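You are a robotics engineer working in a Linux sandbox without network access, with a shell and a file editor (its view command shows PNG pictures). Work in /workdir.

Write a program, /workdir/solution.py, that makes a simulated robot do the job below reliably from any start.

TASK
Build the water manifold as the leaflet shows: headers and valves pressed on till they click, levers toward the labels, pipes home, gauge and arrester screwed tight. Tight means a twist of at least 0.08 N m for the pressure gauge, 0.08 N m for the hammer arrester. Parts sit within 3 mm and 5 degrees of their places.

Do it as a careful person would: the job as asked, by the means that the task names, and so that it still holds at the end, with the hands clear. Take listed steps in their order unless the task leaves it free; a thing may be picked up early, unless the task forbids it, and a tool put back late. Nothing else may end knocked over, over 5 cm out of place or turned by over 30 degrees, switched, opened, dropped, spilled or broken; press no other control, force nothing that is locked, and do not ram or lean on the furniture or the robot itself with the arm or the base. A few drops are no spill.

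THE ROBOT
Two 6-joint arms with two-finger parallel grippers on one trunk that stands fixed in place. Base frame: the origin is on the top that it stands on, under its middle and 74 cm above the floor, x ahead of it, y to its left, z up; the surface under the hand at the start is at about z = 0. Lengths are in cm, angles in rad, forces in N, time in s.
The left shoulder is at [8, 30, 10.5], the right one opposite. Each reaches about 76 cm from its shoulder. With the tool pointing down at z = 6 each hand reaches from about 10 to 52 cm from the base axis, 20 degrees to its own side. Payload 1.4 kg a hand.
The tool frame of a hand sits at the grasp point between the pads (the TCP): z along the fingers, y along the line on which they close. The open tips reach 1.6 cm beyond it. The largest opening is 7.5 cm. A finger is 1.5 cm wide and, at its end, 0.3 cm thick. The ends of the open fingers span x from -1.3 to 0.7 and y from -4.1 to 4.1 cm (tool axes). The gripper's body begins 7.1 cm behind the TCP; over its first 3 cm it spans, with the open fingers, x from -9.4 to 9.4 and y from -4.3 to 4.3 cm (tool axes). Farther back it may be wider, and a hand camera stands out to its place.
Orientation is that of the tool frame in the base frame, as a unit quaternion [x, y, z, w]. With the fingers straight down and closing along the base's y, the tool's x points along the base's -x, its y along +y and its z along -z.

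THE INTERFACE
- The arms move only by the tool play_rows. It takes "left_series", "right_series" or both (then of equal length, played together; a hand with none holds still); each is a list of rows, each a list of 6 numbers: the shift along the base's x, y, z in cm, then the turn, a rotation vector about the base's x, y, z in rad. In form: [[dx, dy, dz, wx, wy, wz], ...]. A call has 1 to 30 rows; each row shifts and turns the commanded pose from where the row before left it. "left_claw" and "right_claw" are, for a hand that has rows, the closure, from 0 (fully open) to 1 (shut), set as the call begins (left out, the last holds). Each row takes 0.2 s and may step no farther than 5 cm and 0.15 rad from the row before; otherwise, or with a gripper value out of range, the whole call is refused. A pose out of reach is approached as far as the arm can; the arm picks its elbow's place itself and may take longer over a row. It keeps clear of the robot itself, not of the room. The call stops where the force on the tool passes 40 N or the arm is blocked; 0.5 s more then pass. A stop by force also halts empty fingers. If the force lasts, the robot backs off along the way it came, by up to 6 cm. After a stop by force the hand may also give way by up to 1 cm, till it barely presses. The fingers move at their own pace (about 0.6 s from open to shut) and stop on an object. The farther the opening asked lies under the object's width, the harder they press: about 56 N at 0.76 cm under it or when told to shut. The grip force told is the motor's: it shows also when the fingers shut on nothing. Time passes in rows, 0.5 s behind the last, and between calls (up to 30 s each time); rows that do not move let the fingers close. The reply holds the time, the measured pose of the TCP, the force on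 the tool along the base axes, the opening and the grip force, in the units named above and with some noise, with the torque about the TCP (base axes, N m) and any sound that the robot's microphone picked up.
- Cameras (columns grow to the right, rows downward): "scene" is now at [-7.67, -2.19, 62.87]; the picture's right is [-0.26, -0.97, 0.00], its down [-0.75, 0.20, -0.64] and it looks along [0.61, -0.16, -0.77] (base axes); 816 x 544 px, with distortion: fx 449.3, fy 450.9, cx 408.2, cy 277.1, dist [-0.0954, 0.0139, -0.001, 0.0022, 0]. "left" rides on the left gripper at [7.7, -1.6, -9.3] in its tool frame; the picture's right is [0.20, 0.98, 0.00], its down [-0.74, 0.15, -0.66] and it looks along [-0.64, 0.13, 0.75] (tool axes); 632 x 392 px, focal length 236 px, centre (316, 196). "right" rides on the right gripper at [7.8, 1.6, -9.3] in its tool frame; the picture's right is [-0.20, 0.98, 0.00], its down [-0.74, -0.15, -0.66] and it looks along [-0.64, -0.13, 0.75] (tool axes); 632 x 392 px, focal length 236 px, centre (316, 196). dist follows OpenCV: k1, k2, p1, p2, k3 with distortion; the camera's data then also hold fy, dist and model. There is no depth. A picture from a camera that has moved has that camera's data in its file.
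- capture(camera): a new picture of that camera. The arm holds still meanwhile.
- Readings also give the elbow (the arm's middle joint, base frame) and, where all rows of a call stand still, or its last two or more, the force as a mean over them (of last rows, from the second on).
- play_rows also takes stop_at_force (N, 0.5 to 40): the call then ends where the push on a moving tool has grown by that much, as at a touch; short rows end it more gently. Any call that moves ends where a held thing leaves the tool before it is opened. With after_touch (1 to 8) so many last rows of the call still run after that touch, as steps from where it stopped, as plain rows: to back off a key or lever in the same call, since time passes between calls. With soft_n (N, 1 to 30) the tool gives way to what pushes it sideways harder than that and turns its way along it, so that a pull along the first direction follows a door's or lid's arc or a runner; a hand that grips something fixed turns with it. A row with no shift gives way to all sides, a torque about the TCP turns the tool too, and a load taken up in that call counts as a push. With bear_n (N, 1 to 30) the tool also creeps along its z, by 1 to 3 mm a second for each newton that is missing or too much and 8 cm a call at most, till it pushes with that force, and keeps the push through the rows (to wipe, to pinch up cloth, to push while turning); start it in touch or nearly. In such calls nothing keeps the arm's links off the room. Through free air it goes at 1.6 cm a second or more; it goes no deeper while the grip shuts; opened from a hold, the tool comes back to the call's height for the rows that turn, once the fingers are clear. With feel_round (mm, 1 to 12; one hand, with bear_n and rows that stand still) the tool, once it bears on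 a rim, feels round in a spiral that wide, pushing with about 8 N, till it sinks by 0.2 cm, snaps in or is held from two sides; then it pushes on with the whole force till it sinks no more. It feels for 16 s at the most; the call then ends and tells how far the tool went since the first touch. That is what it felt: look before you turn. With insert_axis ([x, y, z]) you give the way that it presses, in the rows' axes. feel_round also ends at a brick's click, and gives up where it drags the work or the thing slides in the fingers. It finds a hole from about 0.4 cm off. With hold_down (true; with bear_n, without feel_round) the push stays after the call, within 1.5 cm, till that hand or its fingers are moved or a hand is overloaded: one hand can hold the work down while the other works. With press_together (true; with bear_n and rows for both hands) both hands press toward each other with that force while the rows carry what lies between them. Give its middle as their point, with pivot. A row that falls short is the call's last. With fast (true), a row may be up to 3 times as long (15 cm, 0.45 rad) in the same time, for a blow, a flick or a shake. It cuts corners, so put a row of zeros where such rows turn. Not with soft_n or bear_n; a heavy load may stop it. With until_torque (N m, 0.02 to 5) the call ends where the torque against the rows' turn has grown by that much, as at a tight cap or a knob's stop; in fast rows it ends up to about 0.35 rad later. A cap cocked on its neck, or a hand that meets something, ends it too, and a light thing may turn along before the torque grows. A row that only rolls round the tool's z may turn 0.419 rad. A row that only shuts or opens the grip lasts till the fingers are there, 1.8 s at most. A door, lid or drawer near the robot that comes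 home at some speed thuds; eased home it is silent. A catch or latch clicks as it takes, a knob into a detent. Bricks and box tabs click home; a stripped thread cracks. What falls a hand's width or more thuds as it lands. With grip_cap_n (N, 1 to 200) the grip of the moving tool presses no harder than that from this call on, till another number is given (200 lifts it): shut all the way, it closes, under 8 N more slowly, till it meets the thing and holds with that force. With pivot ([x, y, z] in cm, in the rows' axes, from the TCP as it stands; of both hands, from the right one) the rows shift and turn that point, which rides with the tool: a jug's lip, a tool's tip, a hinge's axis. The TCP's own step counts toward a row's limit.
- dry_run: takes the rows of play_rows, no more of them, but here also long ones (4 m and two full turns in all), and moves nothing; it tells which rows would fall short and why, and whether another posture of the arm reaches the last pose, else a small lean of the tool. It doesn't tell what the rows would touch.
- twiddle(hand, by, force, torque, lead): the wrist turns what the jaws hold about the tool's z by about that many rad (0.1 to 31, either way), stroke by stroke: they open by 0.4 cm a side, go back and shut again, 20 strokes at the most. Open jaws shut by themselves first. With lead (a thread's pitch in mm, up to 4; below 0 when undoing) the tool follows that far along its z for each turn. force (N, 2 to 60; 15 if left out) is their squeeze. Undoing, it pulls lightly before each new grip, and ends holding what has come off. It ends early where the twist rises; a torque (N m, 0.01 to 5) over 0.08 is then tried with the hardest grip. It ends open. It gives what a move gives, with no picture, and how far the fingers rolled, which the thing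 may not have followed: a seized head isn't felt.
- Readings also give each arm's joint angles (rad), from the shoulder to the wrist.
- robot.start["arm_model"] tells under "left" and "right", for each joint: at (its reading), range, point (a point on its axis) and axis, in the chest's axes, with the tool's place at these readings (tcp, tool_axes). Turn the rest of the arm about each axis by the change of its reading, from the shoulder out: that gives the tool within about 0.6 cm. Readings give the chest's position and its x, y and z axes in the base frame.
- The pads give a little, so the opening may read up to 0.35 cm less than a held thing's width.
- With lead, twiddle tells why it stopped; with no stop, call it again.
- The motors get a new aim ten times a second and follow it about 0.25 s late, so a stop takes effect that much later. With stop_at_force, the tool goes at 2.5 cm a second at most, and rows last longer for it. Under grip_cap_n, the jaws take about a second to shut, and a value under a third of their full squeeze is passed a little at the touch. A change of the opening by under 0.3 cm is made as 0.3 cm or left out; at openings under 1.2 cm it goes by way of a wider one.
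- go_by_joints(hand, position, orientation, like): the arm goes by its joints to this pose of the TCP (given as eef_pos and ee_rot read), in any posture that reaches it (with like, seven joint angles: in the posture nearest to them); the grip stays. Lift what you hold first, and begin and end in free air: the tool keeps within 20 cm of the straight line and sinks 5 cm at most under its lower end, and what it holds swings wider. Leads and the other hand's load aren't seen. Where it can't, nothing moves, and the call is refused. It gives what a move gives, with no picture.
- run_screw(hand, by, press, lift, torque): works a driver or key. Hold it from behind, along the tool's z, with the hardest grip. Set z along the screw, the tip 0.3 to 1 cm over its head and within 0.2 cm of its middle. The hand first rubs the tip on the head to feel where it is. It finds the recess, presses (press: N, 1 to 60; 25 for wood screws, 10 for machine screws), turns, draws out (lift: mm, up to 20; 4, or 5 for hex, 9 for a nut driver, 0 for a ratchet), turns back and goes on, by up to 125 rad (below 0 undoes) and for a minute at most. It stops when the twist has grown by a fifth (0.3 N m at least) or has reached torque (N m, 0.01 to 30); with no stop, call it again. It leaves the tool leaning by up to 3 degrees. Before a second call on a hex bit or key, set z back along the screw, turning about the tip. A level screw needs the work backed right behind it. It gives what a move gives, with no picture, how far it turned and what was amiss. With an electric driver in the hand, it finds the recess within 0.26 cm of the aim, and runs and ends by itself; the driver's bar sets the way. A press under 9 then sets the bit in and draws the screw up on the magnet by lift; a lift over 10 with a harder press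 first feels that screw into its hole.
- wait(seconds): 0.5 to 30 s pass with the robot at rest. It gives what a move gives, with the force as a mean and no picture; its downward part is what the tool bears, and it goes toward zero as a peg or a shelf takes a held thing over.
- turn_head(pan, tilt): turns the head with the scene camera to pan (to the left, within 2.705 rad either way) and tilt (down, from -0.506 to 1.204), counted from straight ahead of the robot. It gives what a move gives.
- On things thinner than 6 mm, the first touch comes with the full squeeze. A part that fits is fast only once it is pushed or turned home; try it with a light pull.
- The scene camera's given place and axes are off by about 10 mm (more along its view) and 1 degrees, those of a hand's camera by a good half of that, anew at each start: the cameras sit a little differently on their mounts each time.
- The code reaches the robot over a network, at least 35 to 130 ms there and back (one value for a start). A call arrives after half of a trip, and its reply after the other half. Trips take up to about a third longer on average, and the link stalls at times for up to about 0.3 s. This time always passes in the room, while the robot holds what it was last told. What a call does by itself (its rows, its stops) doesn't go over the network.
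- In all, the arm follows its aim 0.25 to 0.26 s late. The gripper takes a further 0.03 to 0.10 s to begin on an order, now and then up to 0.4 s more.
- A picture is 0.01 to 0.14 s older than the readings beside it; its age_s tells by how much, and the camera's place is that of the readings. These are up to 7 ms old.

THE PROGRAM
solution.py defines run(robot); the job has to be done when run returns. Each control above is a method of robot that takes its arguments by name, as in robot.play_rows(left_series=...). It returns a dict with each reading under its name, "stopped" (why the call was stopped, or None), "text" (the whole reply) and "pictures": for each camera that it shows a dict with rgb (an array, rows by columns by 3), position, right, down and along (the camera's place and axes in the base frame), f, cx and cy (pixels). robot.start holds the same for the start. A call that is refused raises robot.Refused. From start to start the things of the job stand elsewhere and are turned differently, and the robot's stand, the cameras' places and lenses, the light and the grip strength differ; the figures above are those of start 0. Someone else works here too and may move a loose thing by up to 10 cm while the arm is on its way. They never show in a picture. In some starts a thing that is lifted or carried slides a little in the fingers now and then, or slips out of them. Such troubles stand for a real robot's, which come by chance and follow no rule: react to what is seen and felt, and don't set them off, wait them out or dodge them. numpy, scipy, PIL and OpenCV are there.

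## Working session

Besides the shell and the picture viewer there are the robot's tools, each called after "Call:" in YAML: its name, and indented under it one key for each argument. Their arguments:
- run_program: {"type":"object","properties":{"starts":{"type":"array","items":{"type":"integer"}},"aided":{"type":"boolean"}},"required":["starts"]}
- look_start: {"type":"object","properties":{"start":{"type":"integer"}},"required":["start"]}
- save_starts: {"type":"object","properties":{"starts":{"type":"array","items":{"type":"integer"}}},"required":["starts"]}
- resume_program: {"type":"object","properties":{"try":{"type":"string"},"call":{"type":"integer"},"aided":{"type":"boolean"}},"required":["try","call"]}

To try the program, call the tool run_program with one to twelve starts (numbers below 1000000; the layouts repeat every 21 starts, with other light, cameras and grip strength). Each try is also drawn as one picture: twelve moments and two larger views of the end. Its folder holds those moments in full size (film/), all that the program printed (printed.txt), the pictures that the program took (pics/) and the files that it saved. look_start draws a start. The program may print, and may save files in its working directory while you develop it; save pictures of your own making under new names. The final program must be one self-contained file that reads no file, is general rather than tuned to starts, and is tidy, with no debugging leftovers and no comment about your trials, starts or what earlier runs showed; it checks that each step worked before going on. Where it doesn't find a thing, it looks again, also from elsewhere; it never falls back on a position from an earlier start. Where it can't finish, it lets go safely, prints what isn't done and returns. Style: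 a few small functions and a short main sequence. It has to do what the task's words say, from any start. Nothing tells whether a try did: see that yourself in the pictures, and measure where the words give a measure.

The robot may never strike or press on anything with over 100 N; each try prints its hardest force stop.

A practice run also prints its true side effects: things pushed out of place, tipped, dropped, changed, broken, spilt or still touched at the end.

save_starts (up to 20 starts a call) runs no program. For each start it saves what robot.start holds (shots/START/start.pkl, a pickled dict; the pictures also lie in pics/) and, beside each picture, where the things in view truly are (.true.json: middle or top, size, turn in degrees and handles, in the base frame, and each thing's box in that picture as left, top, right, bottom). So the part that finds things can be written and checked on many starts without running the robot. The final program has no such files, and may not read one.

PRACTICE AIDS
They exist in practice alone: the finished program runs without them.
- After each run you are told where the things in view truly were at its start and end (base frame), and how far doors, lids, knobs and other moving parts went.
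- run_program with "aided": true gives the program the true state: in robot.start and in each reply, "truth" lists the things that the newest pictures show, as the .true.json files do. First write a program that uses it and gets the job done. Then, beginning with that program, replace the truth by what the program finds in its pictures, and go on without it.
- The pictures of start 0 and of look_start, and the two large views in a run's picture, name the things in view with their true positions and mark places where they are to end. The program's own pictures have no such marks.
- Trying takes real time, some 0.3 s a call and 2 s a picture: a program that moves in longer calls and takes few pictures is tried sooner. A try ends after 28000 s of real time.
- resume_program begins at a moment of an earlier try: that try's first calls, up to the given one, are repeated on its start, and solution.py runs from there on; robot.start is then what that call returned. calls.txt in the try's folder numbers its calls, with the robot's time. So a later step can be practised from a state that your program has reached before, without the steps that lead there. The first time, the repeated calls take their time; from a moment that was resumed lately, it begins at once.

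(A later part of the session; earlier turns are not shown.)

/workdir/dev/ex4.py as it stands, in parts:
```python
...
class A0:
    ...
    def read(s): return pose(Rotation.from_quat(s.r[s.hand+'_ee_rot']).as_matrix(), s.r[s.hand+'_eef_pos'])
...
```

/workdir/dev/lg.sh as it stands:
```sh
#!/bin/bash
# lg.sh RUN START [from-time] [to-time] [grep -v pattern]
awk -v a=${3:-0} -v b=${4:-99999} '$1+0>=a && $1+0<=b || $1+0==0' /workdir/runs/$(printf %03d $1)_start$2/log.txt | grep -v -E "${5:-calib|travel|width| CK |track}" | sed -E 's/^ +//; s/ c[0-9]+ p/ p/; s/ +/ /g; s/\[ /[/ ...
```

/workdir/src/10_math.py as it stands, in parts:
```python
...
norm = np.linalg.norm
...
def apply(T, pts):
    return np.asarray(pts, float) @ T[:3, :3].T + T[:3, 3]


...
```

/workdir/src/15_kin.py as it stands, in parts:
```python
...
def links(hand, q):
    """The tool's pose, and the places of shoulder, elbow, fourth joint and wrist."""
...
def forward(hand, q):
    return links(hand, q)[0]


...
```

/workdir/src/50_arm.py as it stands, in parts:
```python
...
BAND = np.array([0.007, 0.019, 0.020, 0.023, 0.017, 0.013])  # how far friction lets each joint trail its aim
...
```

Call:
run_program:
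  starts: [1,13]
  aided: true

```text
start 1: the program ran to its end; ended at 505 s after 424 calls; force stops 0; side effects: none; picture: runs/019_start1/film.png
truly, at the start (base frame, cm): blue plastic pipe middle [40.8, -35.0, 5.4], turned -90.0 degrees; blue plastic pipe middle [40.8, -41.0, 5.4], turned -90.0 degrees; blue plastic pipe middle [40.8, -47.0, 5.4], turned -90.0 degrees; white plastic pipe middle [47.8, -35.0, 5.4], turned -90.0 degrees; red plastic pipe middle [47.8, -41.0, 5.4], turned -90.0 degrees; red plastic pipe middle [47.8, -47.0, 5.4], turned -90.0 degrees; cold water header middle [36.1, 13.5, 3.7], turned 0.0 degrees; pressure gauge middle [23.2, 28.1, 3.2], turned 112.0 degrees; blue lever valve middle [14.5, -53.8, 1.1], turned -149.0 degrees; blue lever valve middle [14.4, -19.5, 1.1], turned -106.0 degrees; blue lever valve middle [24.8, -50.6, 2.0], turned 62.0 degrees; blue lever valve middle [47.4, -30.9, 2.0], turned -87.0 degrees; hot water header middle [36.1, 20.5, 3.7], turned 0.0 degrees; hammer arrester middle [47.3, 31.3, 2.2], turned -50.0 degrees; red lever valve middle [33.8, -42.4, 2.0], turned 133.0 degrees; red lever valve middle [47.1, -57.5, 1.3], turned -42.0 degrees
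truly, at the end (base frame, cm): blue plastic pipe middle [40.8, -35.0, 5.4], turned -90.0 degrees; blue plastic pipe middle [40.8, -41.0, 5.4], turned -90.0 degrees; blue plastic pipe middle [40.8, -47.0, 5.4], turned -90.0 degrees; white plastic pipe middle [47.8, -35.0, 5.4], turned -90.0 degrees; red plastic pipe middle [47.8, -41.0, 5.4], turned -90.0 degrees; red plastic pipe middle [47.8, -47.0, 5.4], turned -90.0 degrees; cold water header middle [36.1, 13.5, 3.7], turned 0.0 degrees; pressure gauge middle [23.2, 28.1, 3.2], turned 112.0 degrees; blue lever valve middle [14.4, -19.5, 1.1], turned -106.0 degrees; blue lever valve middle [24.8, -50.6, 2.0], turned 62.0 degrees; blue lever valve middle [47.4, -30.9, 2.0], turned -87.0 degrees; hot water header middle [36.1, 20.5, 3.7], turned 0.0 degrees; hammer arrester middle [47.3, 31.3, 2.2], turned -50.0 degrees; red lever valve middle [33.8, -42.4, 2.0], turned 133.0 degrees; red lever valve middle [47.1, -57.5, 1.3], turned -42.0 degrees; manifold mounting plate middle [36.3, -10.0, 2.7], turned -90.0 degrees

start 13: the program ran to its end; ended at 499 s after 424 calls; force stops 0; side effects: none; picture: runs/019_start13/film.png
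truly, at the start (base frame, cm): blue plastic pipe middle [40.8, -35.0, 5.4], turned -90.0 degrees; blue plastic pipe middle [40.8, -41.0, 5.4], turned -90.0 degrees; blue plastic pipe middle [40.8, -47.0, 5.4], turned -90.0 degrees; white plastic pipe middle [47.8, -35.0, 5.4], turned -90.0 degrees; red plastic pipe middle [47.8, -41.0, 5.4], turned -90.0 degrees; red plastic pipe middle [47.8, -47.0, 5.4], turned -90.0 degrees; cold water header middle [39.5, 33.3, 3.7], turned 7.0 degrees; pressure gauge middle [19.7, 1.8, 3.2], turned -135.0 degrees; blue lever valve middle [22.9, -28.7, 2.0], turned -38.0 degrees; blue lever valve middle [18.9, -56.4, 1.1], turned -120.0 degrees; blue lever valve middle [14.4, -32.9, 1.1], turned -160.0 degrees; blue lever valve middle [34.2, -34.0, 2.0], turned -176.0 degrees; hot water header middle [32.0, 22.9, 2.5], turned -18.0 degrees; hammer arrester middle [49.6, 22.7, 2.2], turned 154.0 degrees; red lever valve middle [37.8, -55.2, 1.7], turned -29.0 degrees; red lever valve middle [34.8, -50.4, 2.0], turned -61.0 degrees
truly, at the end (base frame, cm): blue plastic pipe middle [40.8, -35.0, 5.4], turned -90.0 degrees; blue plastic pipe middle [40.8, -41.0, 5.4], turned -90.0 degrees; blue plastic pipe middle [40.8, -47.0, 5.4], turned -90.0 degrees; white plastic pipe middle [47.8, -35.0, 5.4], turned -90.0 degrees; red plastic pipe middle [47.8, -41.0, 5.4], turned -90.0 degrees; red plastic pipe middle [47.8, -47.0, 5.4], turned -90.0 degrees; cold water header middle [39.5, 33.3, 3.7], turned 7.0 degrees; pressure gauge middle [19.7, 1.8, 3.2], turned -135.0 degrees; blue lever valve middle [22.9, -28.7, 2.0], turned -38.0 degrees; blue lever valve middle [18.9, -56.4, 1.1], turned -120.0 degrees; blue lever valve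 middle [14.4, -32.9, 1.1], turned -160.0 degrees; blue lever valve middle [34.2, -34.0, 2.0], turned -176.0 degrees; hot water header middle [32.0, 22.9, 2.5], turned -18.0 degrees; hammer arrester middle [49.6, 22.7, 2.2], turned 154.0 degrees; red lever valve middle [37.8, -55.2, 1.7], turned -29.0 degrees; red lever valve middle [34.8, -50.4, 2.0], turned -61.0 degrees
```

```bash
cd /workdir; cat > dev/fr1.py <<'E'
exec(open('/workdir/dev/dv2.py').read())
np.set_printoptions(precision=1,suppress=True)
def grav(h,q):  # rough gravity torques, N cm
    def U(q):
        T,(s,e,f,w)=links(h,q); return 14.7*(s[2]+e[2])/2+9.8*(e[2]+f[2])/2+4.7*f[2]+4*w[2]+9*apply(T,(-3,0,-11))[2]
    return np.array([(U(q+d)-U(q))/1e-4 for d in 1e-4*np.eye(6)])
for s in (1,13):
  D=pickle.load(open(f'runs/019_start{s}/fr.pkl','rb'))
  for h in ('right','left'):
    d=[x for x in D if x[0]==h]
    for it in range(4):
        e=np.array([norm((forward(h,x[4])-forward(h,x[5]))[:3,3]) for x in d if x[1][2]==it]); print('it',it,(np.percentile(e,[50,90,100])*10),end=' ')
    print()
    for j in range(6):
        r=np.array([(np.sign(x[4][j]-x[2][j]),x[3][j]-x[4][j],grav(h,x[4])[j],x[6][j]) for x in d if abs(x[4][j]-x[2][j])>0.0015])
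        A=np.c_[r[:,0],np.ones(len(r)),r[:,0]*abs(r[:,2])/1000,r[:,2]/1000]; c,*_=np.linalg.lstsq(A,r[:,1],rcond=None)
        c0,*_=np.linalg.lstsq(A[:,:2],r[:,1],rcond=None)
        print(' ',s,h,j,len(r),'band,off',c0*1000,'res %.1f'%(1000*np.std(r[:,1]-A[:,:2]@c0)),'| with load',c*1000,'res %.1f'%(1000*np.std(r[:,1]-A@c)),'tau',np.percentile(r[:,2],[5,95]).round())
E
python3 dev/fr1.py
```

```text
it 0 [2.7 4.7 6.2] it 1 [2.2 3.7 5.1] it 2 [2.8 4.5 5.4] it 3 [3.1 4.8 5.5] 
  1 right 0 135 band,off [7.5 1.9] res 6.2 | with load [7.5 1.9 0.  0. ] res 6.2 tau [0. 0.]
  1 right 1 138 band,off [15.8  0.8] res 11.4 | with load [ 2.   0.2 25.9  1.2] res 9.7 tau [-836. -117.]
  1 right 2 133 band,off [15.5 -6.8] res 9.9 | with load [ 30.   24.7 -24.1  52.4] res 9.8 tau [-634. -574.]
  1 right 3 163 band,off [15.3 -0.5] res 8.8 | with load [15.3 -0.1 -0.8  8.8] res 8.8 tau [-84.  -9.]
  1 right 4 152 band,off [14.3  1.3] res 7.3 | with load [ 11.5   1.6 165.2  44.8] res 7.1 tau [-29.  20.]
  1 right 5 161 band,off [14.8  2.9] res 8.1 | with load [  10.6    2.4 1042.3   31.6] res 7.8 tau [-7.  7.]
it 0 [2.7 5.9 7.7] it 1 [1.7 4.  5.6] it 2 [ 2.1  3.9 11.4] it 3 [ 2.5  5.8 13.7] 
  1 left 0 56 band,off [ 5.6 -1. ] res 2.9 | with load [ 5.6 -1.   0.   0. ] res 2.9 tau [0. 0.]
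  1 left 1 77 band,off [16.5 -3.4] res 13.0 | with load [ 1.5 -4.1 23.  -0.9] res 11.8 tau [-979. -310.]
  1 left 2 82 band,off [12.2 -0.2] res 11.7 | with load [ 11.8 -20.6   0.7 -35.2] res 11.7 tau [-622. -565.]
  1 left 3 87 band,off [18.4  0.6] res 12.2 | with load [ 18.1  -1.   11.8 -77.4] res 12.1 tau [-63.  -0.]
  1 left 4 80 band,off [18.7  0.7] res 6.2 | with load [ 15.6   1.6 207.   89.3] res 5.9 tau [-27.  15.]
  1 left 5 81 band,off [10.3 -1. ] res 7.2 | with load [   8.1   -1.2  737.4 -101.4] res 7.1 tau [-5.  6.]
it 0 [ 3.6  5.8 10.4] it 1 [2.5 4.6 6.2] it 2 [2.2 4.9 9.6] it 3 [ 2.4  5.2 10.4] 
  13 right 0 118 band,off [ 9.3 -0.1] res 3.5 | with load [ 9.3 -0.1  0.   0. ] res 3.5 tau [0. 0.]
  13 right 1 144 band,off [19.4 -4.8] res 11.4 | with load [ 9.  -5.7 15.5 -1.8] res 10.8 tau [-1170.  -181.]
  13 right 2 151 band,off [14.   0.6] res 11.4 | with load [-42.8  29.4  95.   48. ] res 11.0 tau [-647. -564.]
  13 right 3 179 band,off [17.9 -1.7] res 14.5 | with load [ 21.8  -1.6 -98.3   1.2] res 14.3 tau [-81.  -4.]
  13 right 4 158 band,off [16.4 -0.9] res 8.7 | with load [16.2 -0.6 12.2 39.6] res 8.7 tau [-35.  19.]
  13 right 5 167 band,off [11.4  0.3] res 7.9 | with load [  12.     0.4 -150.5  -59. ] res 7.9 tau [-5.  6.]
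it 0 [3.  4.9 6.3] it 1 [1.7 2.7 3.2] it 2 [ 2.2  3.3 12. ] it 3 [ 2.6  4.7 11.8] 
  13 left 0 67 band,off [6.7 0.1] res 4.1 | with load [6.7 0.1 0.  0. ] res 4.1 tau [0. 0.]
  13 left 1 79 band,off [16.2 -2.2] res 14.6 | with load [10.5  5.7  9.6 13.2] res 14.1 tau [-1027.   -70.]
  13 left 2 78 band,off [13.2 -3.6] res 12.5 | with load [ 46.7  26.  -56.4  49.8] res 12.3 tau [-643. -563.]
  13 left 3 90 band,off [15.8 -0.2] res 11.6 | with load [ 16.7   0.5 -28.2  22.1] res 11.6 tau [-77.   3.]
  13 left 4 83 band,off [19.  1.] res 10.2 | with load [  20.1    1.7  -77.5 -101. ] res 10.1 tau [-15.  38.]
  13 left 5 76 band,off [11.3  0.1] res 5.2 | with load [   9.7   -0.3  498.2 -206.3] res 5.1 tau [-7.  4.]
```

```bash
cd /workdir; cat > dev/fr2.py <<'E'
exec(open('/workdir/dev/dv2.py').read())
D=pickle.load(open('runs/019_start13/fr.pkl','rb'))
for j in (1,3):
  print('joint',j,'(want; then lead before moving -> moved)')
  for n in range(0,48,4):
    d=D[n:n+4]; print('  %+3.0f:'%(1000*(d[0][5]-d[0][2])[j]),'  '.join('%+3.0f>%+5.1f'%(1000*(x[3]-x[2])[j],1000*(x[4]-x[2])[j]) for x in d))
import numpy as np
for j in range(6):
    r=np.array([((x[3]-x[2])[j],(x[4]-x[2])[j]) for x in D if x[0]=='right'])*1000; r*=np.sign(r[:,:1])
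    print(j,' '.join('%d:%.0f/%.0f/%.0f'%(a,*np.percentile(r[(r[:,0]>=a)&(r[:,0]<a+5),1],[10,50,90])) for a in range(0,50,5) if ((r[:,0]>=a)&(r[:,0]<a+5)).sum()>3))
E
python3 dev/fr2.py
```

```text
joint 1 (want; then lead before moving -> moved)
  -11: -29> -5.2  -29> -2.9  -29> -1.8  -27> -2.7
  +11: +23> +2.7  +28>+11.3  +17> +1.7  +15> -0.6
   +3: +16> +4.8  +11> +0.3  +10> +1.2   +9> +1.0
  -19: -37>-15.0  -26> -2.9  -25> +0.2  -26> +0.3
   -6: -26> -3.5  -25> -0.1  -27> +0.2  -30> -0.6
  -19: -40> -7.2  -44> -7.7  -41> -3.6  -37> -2.0
  -17: -37> -1.7  -50>-16.6  -34> -1.6  -32> -1.9
  +14: +24> +1.6  +34> +5.3  +36> +7.2  +29> -0.4
  +10: +19> -5.1  +39>+10.5  +33> +6.8  +26> +0.5
  +17: +27> +4.6  +35>+19.0  +16> +3.0  +13> -1.3
  -20: -41> -2.8  -55>-14.9  -42>-11.1  -31> -4.1
   -8: -29> +0.7  -38> -1.2  -43> -0.3  -50> -0.0
joint 3 (want; then lead before moving -> moved)
  -11: -31>-10.6  -21> -3.2  -18> +0.2  -18> +0.5
  +10: +28> +3.6  +30> +6.6  +24> +3.3  +20> -0.7
  -10: -29> -3.2  -33> -1.5  -37> -5.0  -33> -7.1
  -10: -30>-11.9  -18> -1.8  -16> -0.1  -16> -0.2
  +10: +21> -6.2  +44> +7.6  +45>+16.5  +28> +7.0
  -12: -39>-12.7  -26> -3.7  -22> -2.3  -20> +0.9
   +4: +13> +1.9  +14> +3.6  +10> -2.3  +14> -1.9
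  +12: +21> -1.6  +36> +5.2  +40> +5.6  +37> +3.6
   +6: +18> -6.9  +37>+10.5  +28> +6.6  +22> +1.2
  +17: +29> +9.5  +27>+10.9  +16> +4.4  +12> -1.4
  +17: +29>+13.9  +18> -0.4  +22> +7.9  +14> -2.6
   -9: -35> -6.2  -32> -7.4  -24> +1.8  -26> +0.5
0 0:-1/0/1 5:-1/0/2 10:-0/2/7 15:2/6/10 20:7/11/16
1 0:-1/0/1 5:-2/-0/1 10:-1/1/3 15:-1/1/5 20:-1/1/10 25:-0/2/9 30:1/5/14 35:1/5/14 40:2/8/13
2 0:-2/-0/1 5:-2/0/3 10:-1/1/2 15:-1/1/5 20:0/3/11 25:2/8/15 30:1/10/17 35:6/18/37
3 10:-2/0/3 15:-1/1/3 20:-1/2/8 25:-0/4/10 30:2/6/12 35:2/7/14 40:8/13/16
4 10:-2/-0/2 15:-1/1/3 20:-0/2/7 25:3/7/10 30:8/10/13 35:13/15/16
5 0:-1/-0/-0 5:-1/0/2 10:-1/1/3 15:0/3/7 20:3/7/12 25:9/12/16 30:12/16/17
```

```bash
cd /workdir; sed -n 20,26p runs/019_start13/calls.txt; cat > dev/fr3.py <<'E'
exec(open('/workdir/dev/fr1.py').read().split("for s in")[0])
np.set_printoptions(precision=3,suppress=True)
for s in (1,13):
  D=pickle.load(open(f'runs/019_start{s}/fr.pkl','rb'))
  for h in ('right','left'):
    d=[x for x in D if x[0]==h]; n=len(d)//16
    AIM=np.array([x[3] for x in d]).reshape(n,16,6); Q=np.array([x[4] for x in d]).reshape(n,16,6); G=np.array([grav(h,q) for q in Q[:,0]])/1000
    for j in (range(6) if h=='right' else (1,3)):
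        def sim(x):
            b0,b1,c0,c1,tau,dl=x; B=b0+b1*abs(G[:,j]); q=Q[:,3,j].copy(); out=[]
            for k in range(4,16):
                for t in np.arange(0,0.85,0.025):
                    a=AIM[:,k-1,j]+(AIM[:,k,j]-AIM[:,k-1,j])*np.clip((t-dl)/0.2,0,1); e=a-q-c0-c1*G[:,j]
                    q=q+(e-np.clip(e,-B,B))*(1-np.exp(-0.025/tau))
                    if abs(t-0.675)<1e-6: out.append(q-Q[:,k,j])
            return np.r_[np.ravel(out)*1000,x[1]*20,x[3]*20]
        r=least_squares(sim,[BAND[j]*.8,0,0,0,0.2,0.2],x_scale=[.01,.01,.01,.01,.1,.1],bounds=([0,-1,-1,-1,0.02,0],[1,1,1,1,3,0.6]))
        print(s,h,j,'b0 b1 c0 c1',(r.x[:4]*1000).round(1),'tau,delay',r.x[4:].round(2),'rms %.1f'%np.std(r.fun))
E
python3 dev/fr3.py
```

```text
20 24.6 s play_rows
21 31.0 s play_rows
22 31.8 s play_rows
23 32.6 s play_rows
24 33.7 s play_rows
25 34.5 s play_rows
26 35.3 s play_rows
1 right 0 b0 b1 c0 c1 [7.6 0.  1.1 0. ] tau,delay [0.3 0. ] rms 3.5
1 right 1 b0 b1 c0 c1 [ 4.1 25.3  4.6  7.8] tau,delay [0.26 0.06] rms 3.5
1 right 2 b0 b1 c0 c1 [ 0.  26.3 19.4 42.8] tau,delay [0.62 0.  ] rms 4.7
1 right 3 b0 b1 c0 c1 [14.1 21.8  0.4 12.2] tau,delay [0.4  0.12] rms 3.9
1 right 4 b0 b1 c0 c1 [13.9 26.4  0.5 17.8] tau,delay [0.47 0.  ] rms 3.0
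1 right 5 b0 b1 c0 c1 [ 12.4 274.4   2.2 -20.5] tau,delay [0.82 0.  ] rms 3.6
1 left 1 b0 b1 c0 c1 [ 5.  21.4  0.3  8. ] tau,delay [0.33 0.05] rms 3.6
1 left 3 b0 b1 c0 c1 [18.6 15.3  1.3 35.7] tau,delay [0.61 0.03] rms 3.2
13 right 0 b0 b1 c0 c1 [ 8.5  0.  -0.3 -0. ] tau,delay [0.28 0.  ] rms 3.0
13 right 1 b0 b1 c0 c1 [ 7.1 17.9 -3.8  3.5] tau,delay [0.49 0.02] rms 4.2
13 right 2 b0 b1 c0 c1 [ 0.  24.5 37.5 57. ] tau,delay [0.31 0.  ] rms 6.9
13 right 3 b0 b1 c0 c1 [ 19.2  -3.3  -5.  -18. ] tau,delay [0.71 0.  ] rms 4.3
13 right 4 b0 b1 c0 c1 [ 18.  -23.   -0.  -44.9] tau,delay [0.41 0.  ] rms 2.6
13 right 5 b0 b1 c0 c1 [  11.6 -176.3    0.1    3.3] tau,delay [0.42 0.05] rms 3.2
13 left 1 b0 b1 c0 c1 [ 9.8 17.1 -0.6  3.1] tau,delay [0.32 0.  ] rms 3.6
13 left 3 b0 b1 c0 c1 [15.2 50.5  0.7 -3.7] tau,delay [0.56 0.  ] rms 2.8
```

```bash
cd /workdir; cat > dev/fr4.py <<'E'
exec(open('/workdir/dev/dv2.py').read())
D=pickle.load(open('runs/019_start13/fr.pkl','rb'))
for n in range(16,16*7,16):
    d=D[n:n+16]; z=d[0][2][0]; print(' '.join('%+.0f/%+.1f'%(1000*(x[3][0]-z),1000*(x[4][0]-z)) for x in d))
E
python3 dev/fr4.py
```

```text
+9/+1.6 +12/+2.3 +13/+4.5 +13/+4.9 -20/-10.2 -24/-13.1 -25/-15.4 -25/-17.1 -29/-22.3 -31/-23.4 -31/-24.0 -31/-24.1 -36/-29.0 -38/-31.3 -38/-32.2 -38/-32.5
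+11/+5.2 +11/+6.6 +11/+5.7 +11/+5.7 -8/-0.3 -10/-0.1 -12/-1.4 -13/-2.8 -23/-14.2 -26/-15.6 -28/-19.0 -28/-18.5 -4/-12.1 -1/-7.7 -1/-8.9 -1/-8.7
-20/-12.0 -22/-13.2 -22/-13.0 -23/-13.3 -23/-13.1 -28/-20.9 -28/-21.3 -28/-21.5 -40/-30.1 -44/-36.6 -44/-37.9 -44/-38.7 -16/-25.9 -13/-24.2 -10/-19.8 -10/-19.2
-14/-6.3 -16/-10.6 -16/-11.5 -16/-12.4 +11/-1.6 +17/+7.1 +17/+7.9 +17/+8.4 -3/+1.6 -3/+1.0 -3/+1.5 -3/+1.2 +12/+7.1 +12/+8.0 +12/+7.5 +12/+7.8
-9/-5.8 -9/-6.2 -9/-6.1 -9/-5.5 +18/+13.1 +18/+14.4 +18/+14.5 +18/+13.7 -5/+4.8 -9/+3.6 -12/-0.6 -12/+0.5 -24/-10.0 -33/-24.4 -33/-27.2 -33/-26.2
-18/-5.5 -25/-14.5 -25/-14.8 -25/-15.2 -0/-10.4 +5/-5.5 +5/-5.8 +5/-4.1 -16/-11.2 -16/-11.8 -16/-11.2 -16/-11.5 +6/-2.1 +9/+1.1 +9/-1.1 +11/+1.3
```

```bash
cd /workdir; dev/lg.sh 18 2 2290 2412 'calib|travel|width| CK |track|load|update' | cut -c1-170 | grep -v "settle.*tare" | head -48
```

```text
2292.6 p196 say play_rows stops so far: 1
2294.0 p196 say play_rows stops so far: 1
2294.8 p196 say go_by_joints stops so far: 1
2296.2 p196 say play_rows stops so far: 1
2296.2 p197 PLAN red plastic pipe [48.34 -41.57 5.43] right steps 1 h[0. 0. 7.4] w3.6/3.6 tilt 27->27 to [44. -7. 10.] up1 cost 0.6
2299.8 p197 say play_rows stops so far: 1
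2306.6 p197 say play_rows stops so far: 1
2307.6 p197 say play_rows stops so far: 1
2307.6 p198 pre 0.74 [0.06 0.06 -0.01] [-1.95 0.14 -0.73]
2310.3 p198 say play_rows stops so far: 1
2312.7 p198 say play_rows stops so far: 1
2314.3 p198 say play_rows stops so far: 1
2316.7 p198 say play_rows stops so far: 1
2317.7 p198 say play_rows stops so far: 1
2319.5 p198 say play_rows stops so far: 1
2320.3 p198 say play_rows stops so far: 1
2320.3 p199 held est-true [-0.09 -0.27 0.04] true [47.9, -40.9, 9.0] yaw -90.00 tilt 1
2320.3 p199 PLAN red plastic pipe [48.41 -41.64 9.04] right steps 1 h[0. 0. 7.4] w3.6/3.6 tilt 26->27 to [44. -7. 10.] up1 cost 0.0
2328.0 p199 say play_rows stops so far: 1
2328.0 p200 held est-true [0. -0.04 -0.15] true [42.8, -6.6, 18.7] yaw -56.00 tilt 1
2328.0 p200 lineup [-0.01 0.17 1.64] [1.12 -0.93 0.81]
2331.2 p200 say play_rows stops so far: 1
2331.2 p201 held est-true [0.03 -0.13 -0.3 ] true [42.9, -6.5, 16.6] yaw -57.00 tilt 1
2331.2 p201 lineup [0.06 0.07 -0.63] [0.03 0.06 0.25]
2334.3 p201 say play_rows stops so far: 1
2334.3 p202 held est-true [0.17 -0.03 -0.46] true [42.8, -6.6, 17.6] yaw -56.00 tilt 0
2334.3 p202 lineup [0.21 0.14 0.21] [0.77 -1.41 0.21]
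2337.7 p202 say play_rows stops so far: 1
2337.7 p203 held est-true [0.19 -0.02 -0.43] true [42.6, -6.7, 17.9] yaw -56.00 tilt 1
2337.7 p203 lineup [-0. 0.03 0.55] [0.53 -0.79 0.14]
2340.8 p203 say play_rows stops so far: 1
2340.8 p204 held est-true [0.18 -0.07 -0.48] true [42.6, -6.6, 17.3] yaw -55.00 tilt 2
2340.8 p204 lineup [-0.15 0.04 -0.07] [0.17 0.41 0.01]
2344.0 p204 say play_rows stops so far: 1
2344.0 p205 held est-true [0.19 -0.08 -0.5 ] true [42.7, -6.7, 17.5] yaw -55.00 tilt 2
2344.0 p205 lineup [-0.01 -0.01 0.11] [0.1 0.12 0.03]
2347.1 p205 say play_rows stops so far: 1
2349.9 p205 say play_rows stops so far: 1
2349.9 p206 held est-true [0.26 -0.03 -0.55] true [42.3, -6.9, 16.5] yaw -54.00 tilt 1
2349.9 p206 down [-0.29 -0.15 1.74] [0.56 -0.79 -0.04] [-2.0, -2.9, 2.4]
2351.9 p206 say play_rows stops so far: 1
2351.9 p206 press 5 [-0.14 -0.03 1.7 ] [0.91 -1.37 -0.1 ] [-1.2, -0.4, 8.5] 1.44
2353.5 p206 say play_rows stops so far: 1
2353.5 p206 press 10 [-0.2 -0.06 1.68] [0.9 -1.25 -0.2 ] [-0.3, -0.9, 7.1] 1.44
2355.1 p206 say play_rows stops so far: 1
2355.1 p206 press 15 [-0.33 -0.05 1.55] [0.74 -1.03 -0.25] [-0.2, 0.2, 14.8] 1.44
2356.8 p206 say play_rows stops so far: 1
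2356.8 p206 press 20 [-0.46 -0.13 1.43] [0.62 -0.57 -0.26] [0.6, 0.6, 17.5] 1.44
```

```bash
cd /workdir; wc -l src/* dev/hooks.py; cat dev/build.sh; cat src/10_math.py src/15_kin.py src/20_body.py
```

```text
   75 src/10_math.py
   47 src/15_kin.py
  106 src/20_body.py
  118 src/30_kit.py
  156 src/40_view.py
  167 src/45_find.py
  166 src/50_arm.py
   20 src/55_seats.py
  239 src/60_bench.py
  214 src/70_plan.py
  300 src/80_steps.py
  124 src/90_main.py
   89 dev/hooks.py
 1821 total
#!/bin/bash
# usage: build.sh [extra dev files...]; with no arguments builds the clean solution
cd /workdir; cat src/*.py "$@" > solution.py; python3 -m py_compile solution.py && wc -l solution.py
"""Builds the kitchen water manifold. Lengths are in cm and angles in rad; poses are 4 x 4 matrices."""
from copy import copy
from dataclasses import dataclass, replace
from functools import cached_property, lru_cache
from itertools import product
from types import SimpleNamespace

import cv2
import numpy as np
from scipy.optimize import least_squares
from scipy.spatial import ConvexHull
from scipy.spatial.transform import Rotation

# ---------------------------------------------------------------- poses

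EX, EY, EZ = np.eye(3)
HERE = np.eye(4)
DEG = np.pi / 180
norm = np.linalg.norm


def unit(v):
    v = np.asarray(v, float)
    return v / (norm(v) + 1e-12)


def rot(v):
    a = norm(v) + 1e-12
    x, y, z = np.asarray(v) / a
    K = np.array([[0, -z, y], [z, 0, -x], [-y, x, 0]])
    return np.eye(3) + np.sin(a) * K + (1 - np.cos(a)) * K @ K


def rotvec(R):
    return Rotation.from_matrix(R).as_rotvec()


def pose(R, p=(0, 0, 0)):
    T = np.eye(4)
    T[:3, :3], T[:3, 3] = R, p
    return T


def shift(p):
    return pose(np.eye(3), p)


def turn(v, about=(0, 0, 0)):
    R = rot(v)
    return pose(R, about - R @ about)


def inv(T):
    return pose(T[:3, :3].T, -T[:3, :3].T @ T[:3, 3])


def apply(T, pts):
    return np.asarray(pts, float) @ T[:3, :3].T + T[:3, 3]


def frame(p, z, x):
    """The pose at p with this z axis, and its x axis as near to x as can be."""
    z = unit(z)
    x = unit(x - z * np.dot(x, z))
    return pose(np.column_stack([x, np.cross(z, x), z]), p)


def step_between(A, B):
    return np.r_[B[:3, 3] - A[:3, 3], rotvec(B[:3, :3] @ A[:3, :3].T)]


def angle(a, b):
    return np.arccos(np.clip(np.dot(unit(a), unit(b)), -1, 1))


# ---------------------------------------------------------------- kinematics

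SIDE = {"left": -1.0, "right": 1.0}
Q_LOW = np.array([-2.583, -1.536, 0.035, -1.536, 0.035, -2.059])
Q_HIGH = np.array([3.019, 2.059, 3.054, 1.536, 3.107, 2.059])
UPPER, FORE, FORE_BEND = 26.4, np.hypot(24.5, 6.0), np.arctan2(6.0, 24.5)
WRIST, DOWN = np.array([-4.4, 0, -16.63]), np.diag([-1.0, 1.0, -1.0])


def links(hand, q):
    """The tool's pose, and the places of shoulder, elbow, fourth joint and wrist."""
    s = SIDE[hand]
    R1 = rot(EZ * s * q[0])
    shoulder = np.array([6.0, -30 * s, 10.5]) + 2 * R1[:, 0]
    elbow = shoulder + UPPER * R1 @ (np.sin(q[1]), 0, np.cos(q[1]))
    fourth = elbow + FORE * R1 @ (np.sin(q[1] + q[2] - FORE_BEND), 0, np.cos(q[1] + q[2] - FORE_BEND))
    R4 = R1 @ rot(EY * (q[1] + q[2] + q[3] - np.pi))
    wrist = fourth - 7.4 * R4[:, 2]
    R = R4 @ rot(-EX * s * (q[4] - np.pi / 2)) @ rot(-EZ * s * q[5]) @ DOWN
    return pose(R, wrist - R @ WRIST), (shoulder, elbow, fourth, wrist)


def forward(hand, q):
    return links(hand, q)[0]


def inverse(hand, T):
    """The joint angles for a tool pose, or for an array of them; a stretched arm where it is out of reach."""
    s, R = SIDE[hand], T[..., :3, :3] @ DOWN
    x, y, z = np.moveaxis(T[..., :3, :3] @ WRIST + T[..., :3, 3] - (6.0, -30 * s, 10.5), -1, 0)
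    yaw = np.arctan2(y, x)
    cos, sin = np.cos(yaw)[..., None], np.sin(yaw)[..., None]
    ahead, aside = cos * R[..., 0, :] + sin * R[..., 1, :], cos * R[..., 1, :] - sin * R[..., 0, :]
    pitch, lean = np.arctan2(ahead[..., 2], R[..., 2, 2]), np.arcsin(np.clip(aside[..., 2], -1, 1))
    u, v = np.hypot(x, y) - 2 + 7.4 * np.sin(pitch), z + 7.4 * np.cos(pitch)
    c = np.clip((u * u + v * v - UPPER ** 2 - FORE ** 2) / (2 * UPPER * FORE), -1, 1)
    bend = np.arccos(c)
    q2, q3 = np.arctan2(u, v) - np.arctan2(FORE * np.sin(bend), UPPER + FORE * c), bend + FORE_BEND
    roll = np.arctan2(aside[..., 0], aside[..., 1])
    return np.stack([s * yaw, q2, q3, pitch + np.pi - q2 - q3, np.pi / 2 + s * lean, -s * roll], -1)


def leeway(q):
    """How far postures are from the joints' limits and from a stretched elbow."""
    return np.minimum(np.minimum(q - Q_LOW, Q_HIGH - q).min(-1), q[..., 2] - FORE_BEND - 0.25)


# ---------------------------------------------------------------- shapes

# Each colour as (lightness, warmth, greenness); the last one stands for any background.
COLOURS = {"brass": (0, 1, 0.55), "copper": (0, 1, -0.48), "red": (0, 1, -1.4), "blue": (0, -0.5, -0.15),
           "wood": (0, 0.55, 0), "grey": (0, 0, 0), "white": (0.35, 0.15, 0), "dark": (-0.35, 0.1, 0),
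           "cream": (0.3, 0.28, 0.14), "any": (0, 0.4, 0)}
BRASS, COPPER, RED, BLUE, WOOD, GREY, WHITE, DARK, CREAM, ANY = range(len(COLOURS))
SHADES = np.array(list(COLOURS.values()), np.float32)
ALONG_X, ALONG_Y = turn(90 * DEG * EY), turn(-90 * DEG * EX)


def lathe(outline, T=HERE, sides=24):
    """Corners of a round solid with this (radius, height) outline."""
    a = (np.arange(sides) + 0.5) * 2 * np.pi / sides
    k = 2 / (1 + np.cos(np.pi / sides))
    return apply(T, np.vstack([np.c_[k * r * np.cos(a), k * r * np.sin(a), 0 * a + z] for r, z in outline]))


def rod(r, z0, z1, T=HERE, sides=24):
    return lathe([(r, z0), (r, z1)], T, sides)


def box(x, y, z, bevel=0.0):
    lo, hi = np.array([x, y, z], float).T
    signs = np.array(list(product((-1, 1), repeat=3)))
    cuts = bevel * (1 - np.eye(3)) if bevel else [0.0]
    return np.vstack([(lo + hi) / 2 + signs * ((hi - lo) / 2 - cut) for cut in cuts])


class Body:
    """A rigid thing made of convex solids, each given as (colour, corners)."""

    def __init__(self, solids):
        self.solids = solids
        self.colour = np.array([c for c, _ in solids])
        self.verts = np.vstack([p for _, p in solids])
        planes, edges, first, v0, f0 = [], [], [], 0, 0
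        for k, (_, pts) in enumerate(solids):
            hull = ConvexHull(pts)
            eq, face = np.unique(hull.equations.round(5), axis=0, return_inverse=True)
            face = face.ravel()
            i, j = np.nonzero(face[:, None] < face[hull.neighbors])
            edges.append(np.c_[hull.simplices[i, (j + 1) % 3] + v0, hull.simplices[i, (j + 2) % 3] + v0,
                               face[i] + f0, face[hull.neighbors[i, j]] + f0, 0 * i + k])
            planes.append(eq)
            first.append(f0)
            v0, f0 = v0 + len(pts), f0 + len(eq)
        self.planes, self.edges = np.vstack(planes).astype(np.float32), np.vstack(edges)
        self.first = np.array(first)
        self.lo, self.hi = self.verts.min(0), self.verts.max(0)
        self.mid = (self.lo + self.hi) / 2

    def cast(self, eye, rays):
        """For each ray, how far along it the body begins (inf if it misses) and with which solid."""
        far, solid = np.full(len(rays), np.inf), np.zeros(len(rays), int)
        a, b = (self.lo - eye) / (rays + 1e-12), (self.hi - eye) / (rays + 1e-12)
        near = np.maximum(np.minimum(a, b).max(1), 0) <= np.maximum(a, b).min(1)
        if near.any():
            slope = np.float32(rays[near]) @ self.planes[:, :3].T + np.float32(1e-12)
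            t = -np.float32(self.planes[:, :3] @ eye + self.planes[:, 3]) / slope
            enter = np.maximum.reduceat(np.where(slope < 0, t, 0), self.first, axis=1)
            leave = np.minimum.reduceat(np.where(slope > 0, t, np.inf), self.first, axis=1)
            enter[enter >= leave] = np.inf
            far[near], solid[near] = enter.min(1), enter.argmin(1)
        return far, solid

    def gap(self, pts, within=3.0):
        """About how far points lie outside the body; beyond 'within', its bounding box stands for it."""
        gap = norm(np.maximum(np.maximum(self.lo - pts, pts - self.hi), 0), axis=1)
        near = gap < within
        if near.any():
            d = np.float32(pts[near]) @ self.planes[:, :3].T + self.planes[:, 3]
            gap[near] = np.maximum.reduceat(d, self.first, axis=1).min(1)
        return gap

    @cached_property
    def wire(self):
        """Points along the edges, about half a centimetre apart."""
        a, b = self.verts[self.edges[:, 0]], self.verts[self.edges[:, 1]]
        pts = np.vstack([self.verts] + [np.linspace(p, q, int(norm(q - p) / 0.6) + 2) for p, q in zip(a, b)])
        return pts[np.unique((pts / 0.4).round(), axis=0, return_index=True)[1]]

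    def rim(self, eye, spacing):
        """Points on the solids' outlines as seen from eye, with their edges."""
        facing = self.planes[:, :3] @ eye + self.planes[:, 3] > 0
        edges = self.edges[facing[self.edges[:, 2]] != facing[self.edges[:, 3]]]
        a, b = self.verts[edges[:, 0]], self.verts[edges[:, 1]]
        span = norm(np.cross(a - eye, b - eye), axis=1) / norm(a - eye, axis=1) / norm(b - eye, axis=1) + 1e-9
        ends = np.cumsum(span)
        at = np.arange(spacing / 2, span.sum() - 1e-6, spacing)
        k = np.searchsorted(ends, at)
        return b[k] + (a - b)[k] * ((ends[k] - at) / span[k])[:, None], edges[k]


def clearance(things, scene, enough=3.0):
    """About the smallest gap between two scenes, each a list of (body, pose); 'enough' if it is wider."""
    least = enough
    for (a, A), (b, B) in product(things, scene):
        for p, q, T in ((a, b, inv(B) @ A), (b, a, inv(A) @ B)):
            pts = apply(T, p.verts)
            if max((pts.min(0) - q.hi).max(), (q.lo - pts.max(0)).max()) > least:
                break
            least = min(least, q.gap(apply(T, p.wire), max(least, 0.01)).min())
    return least
```

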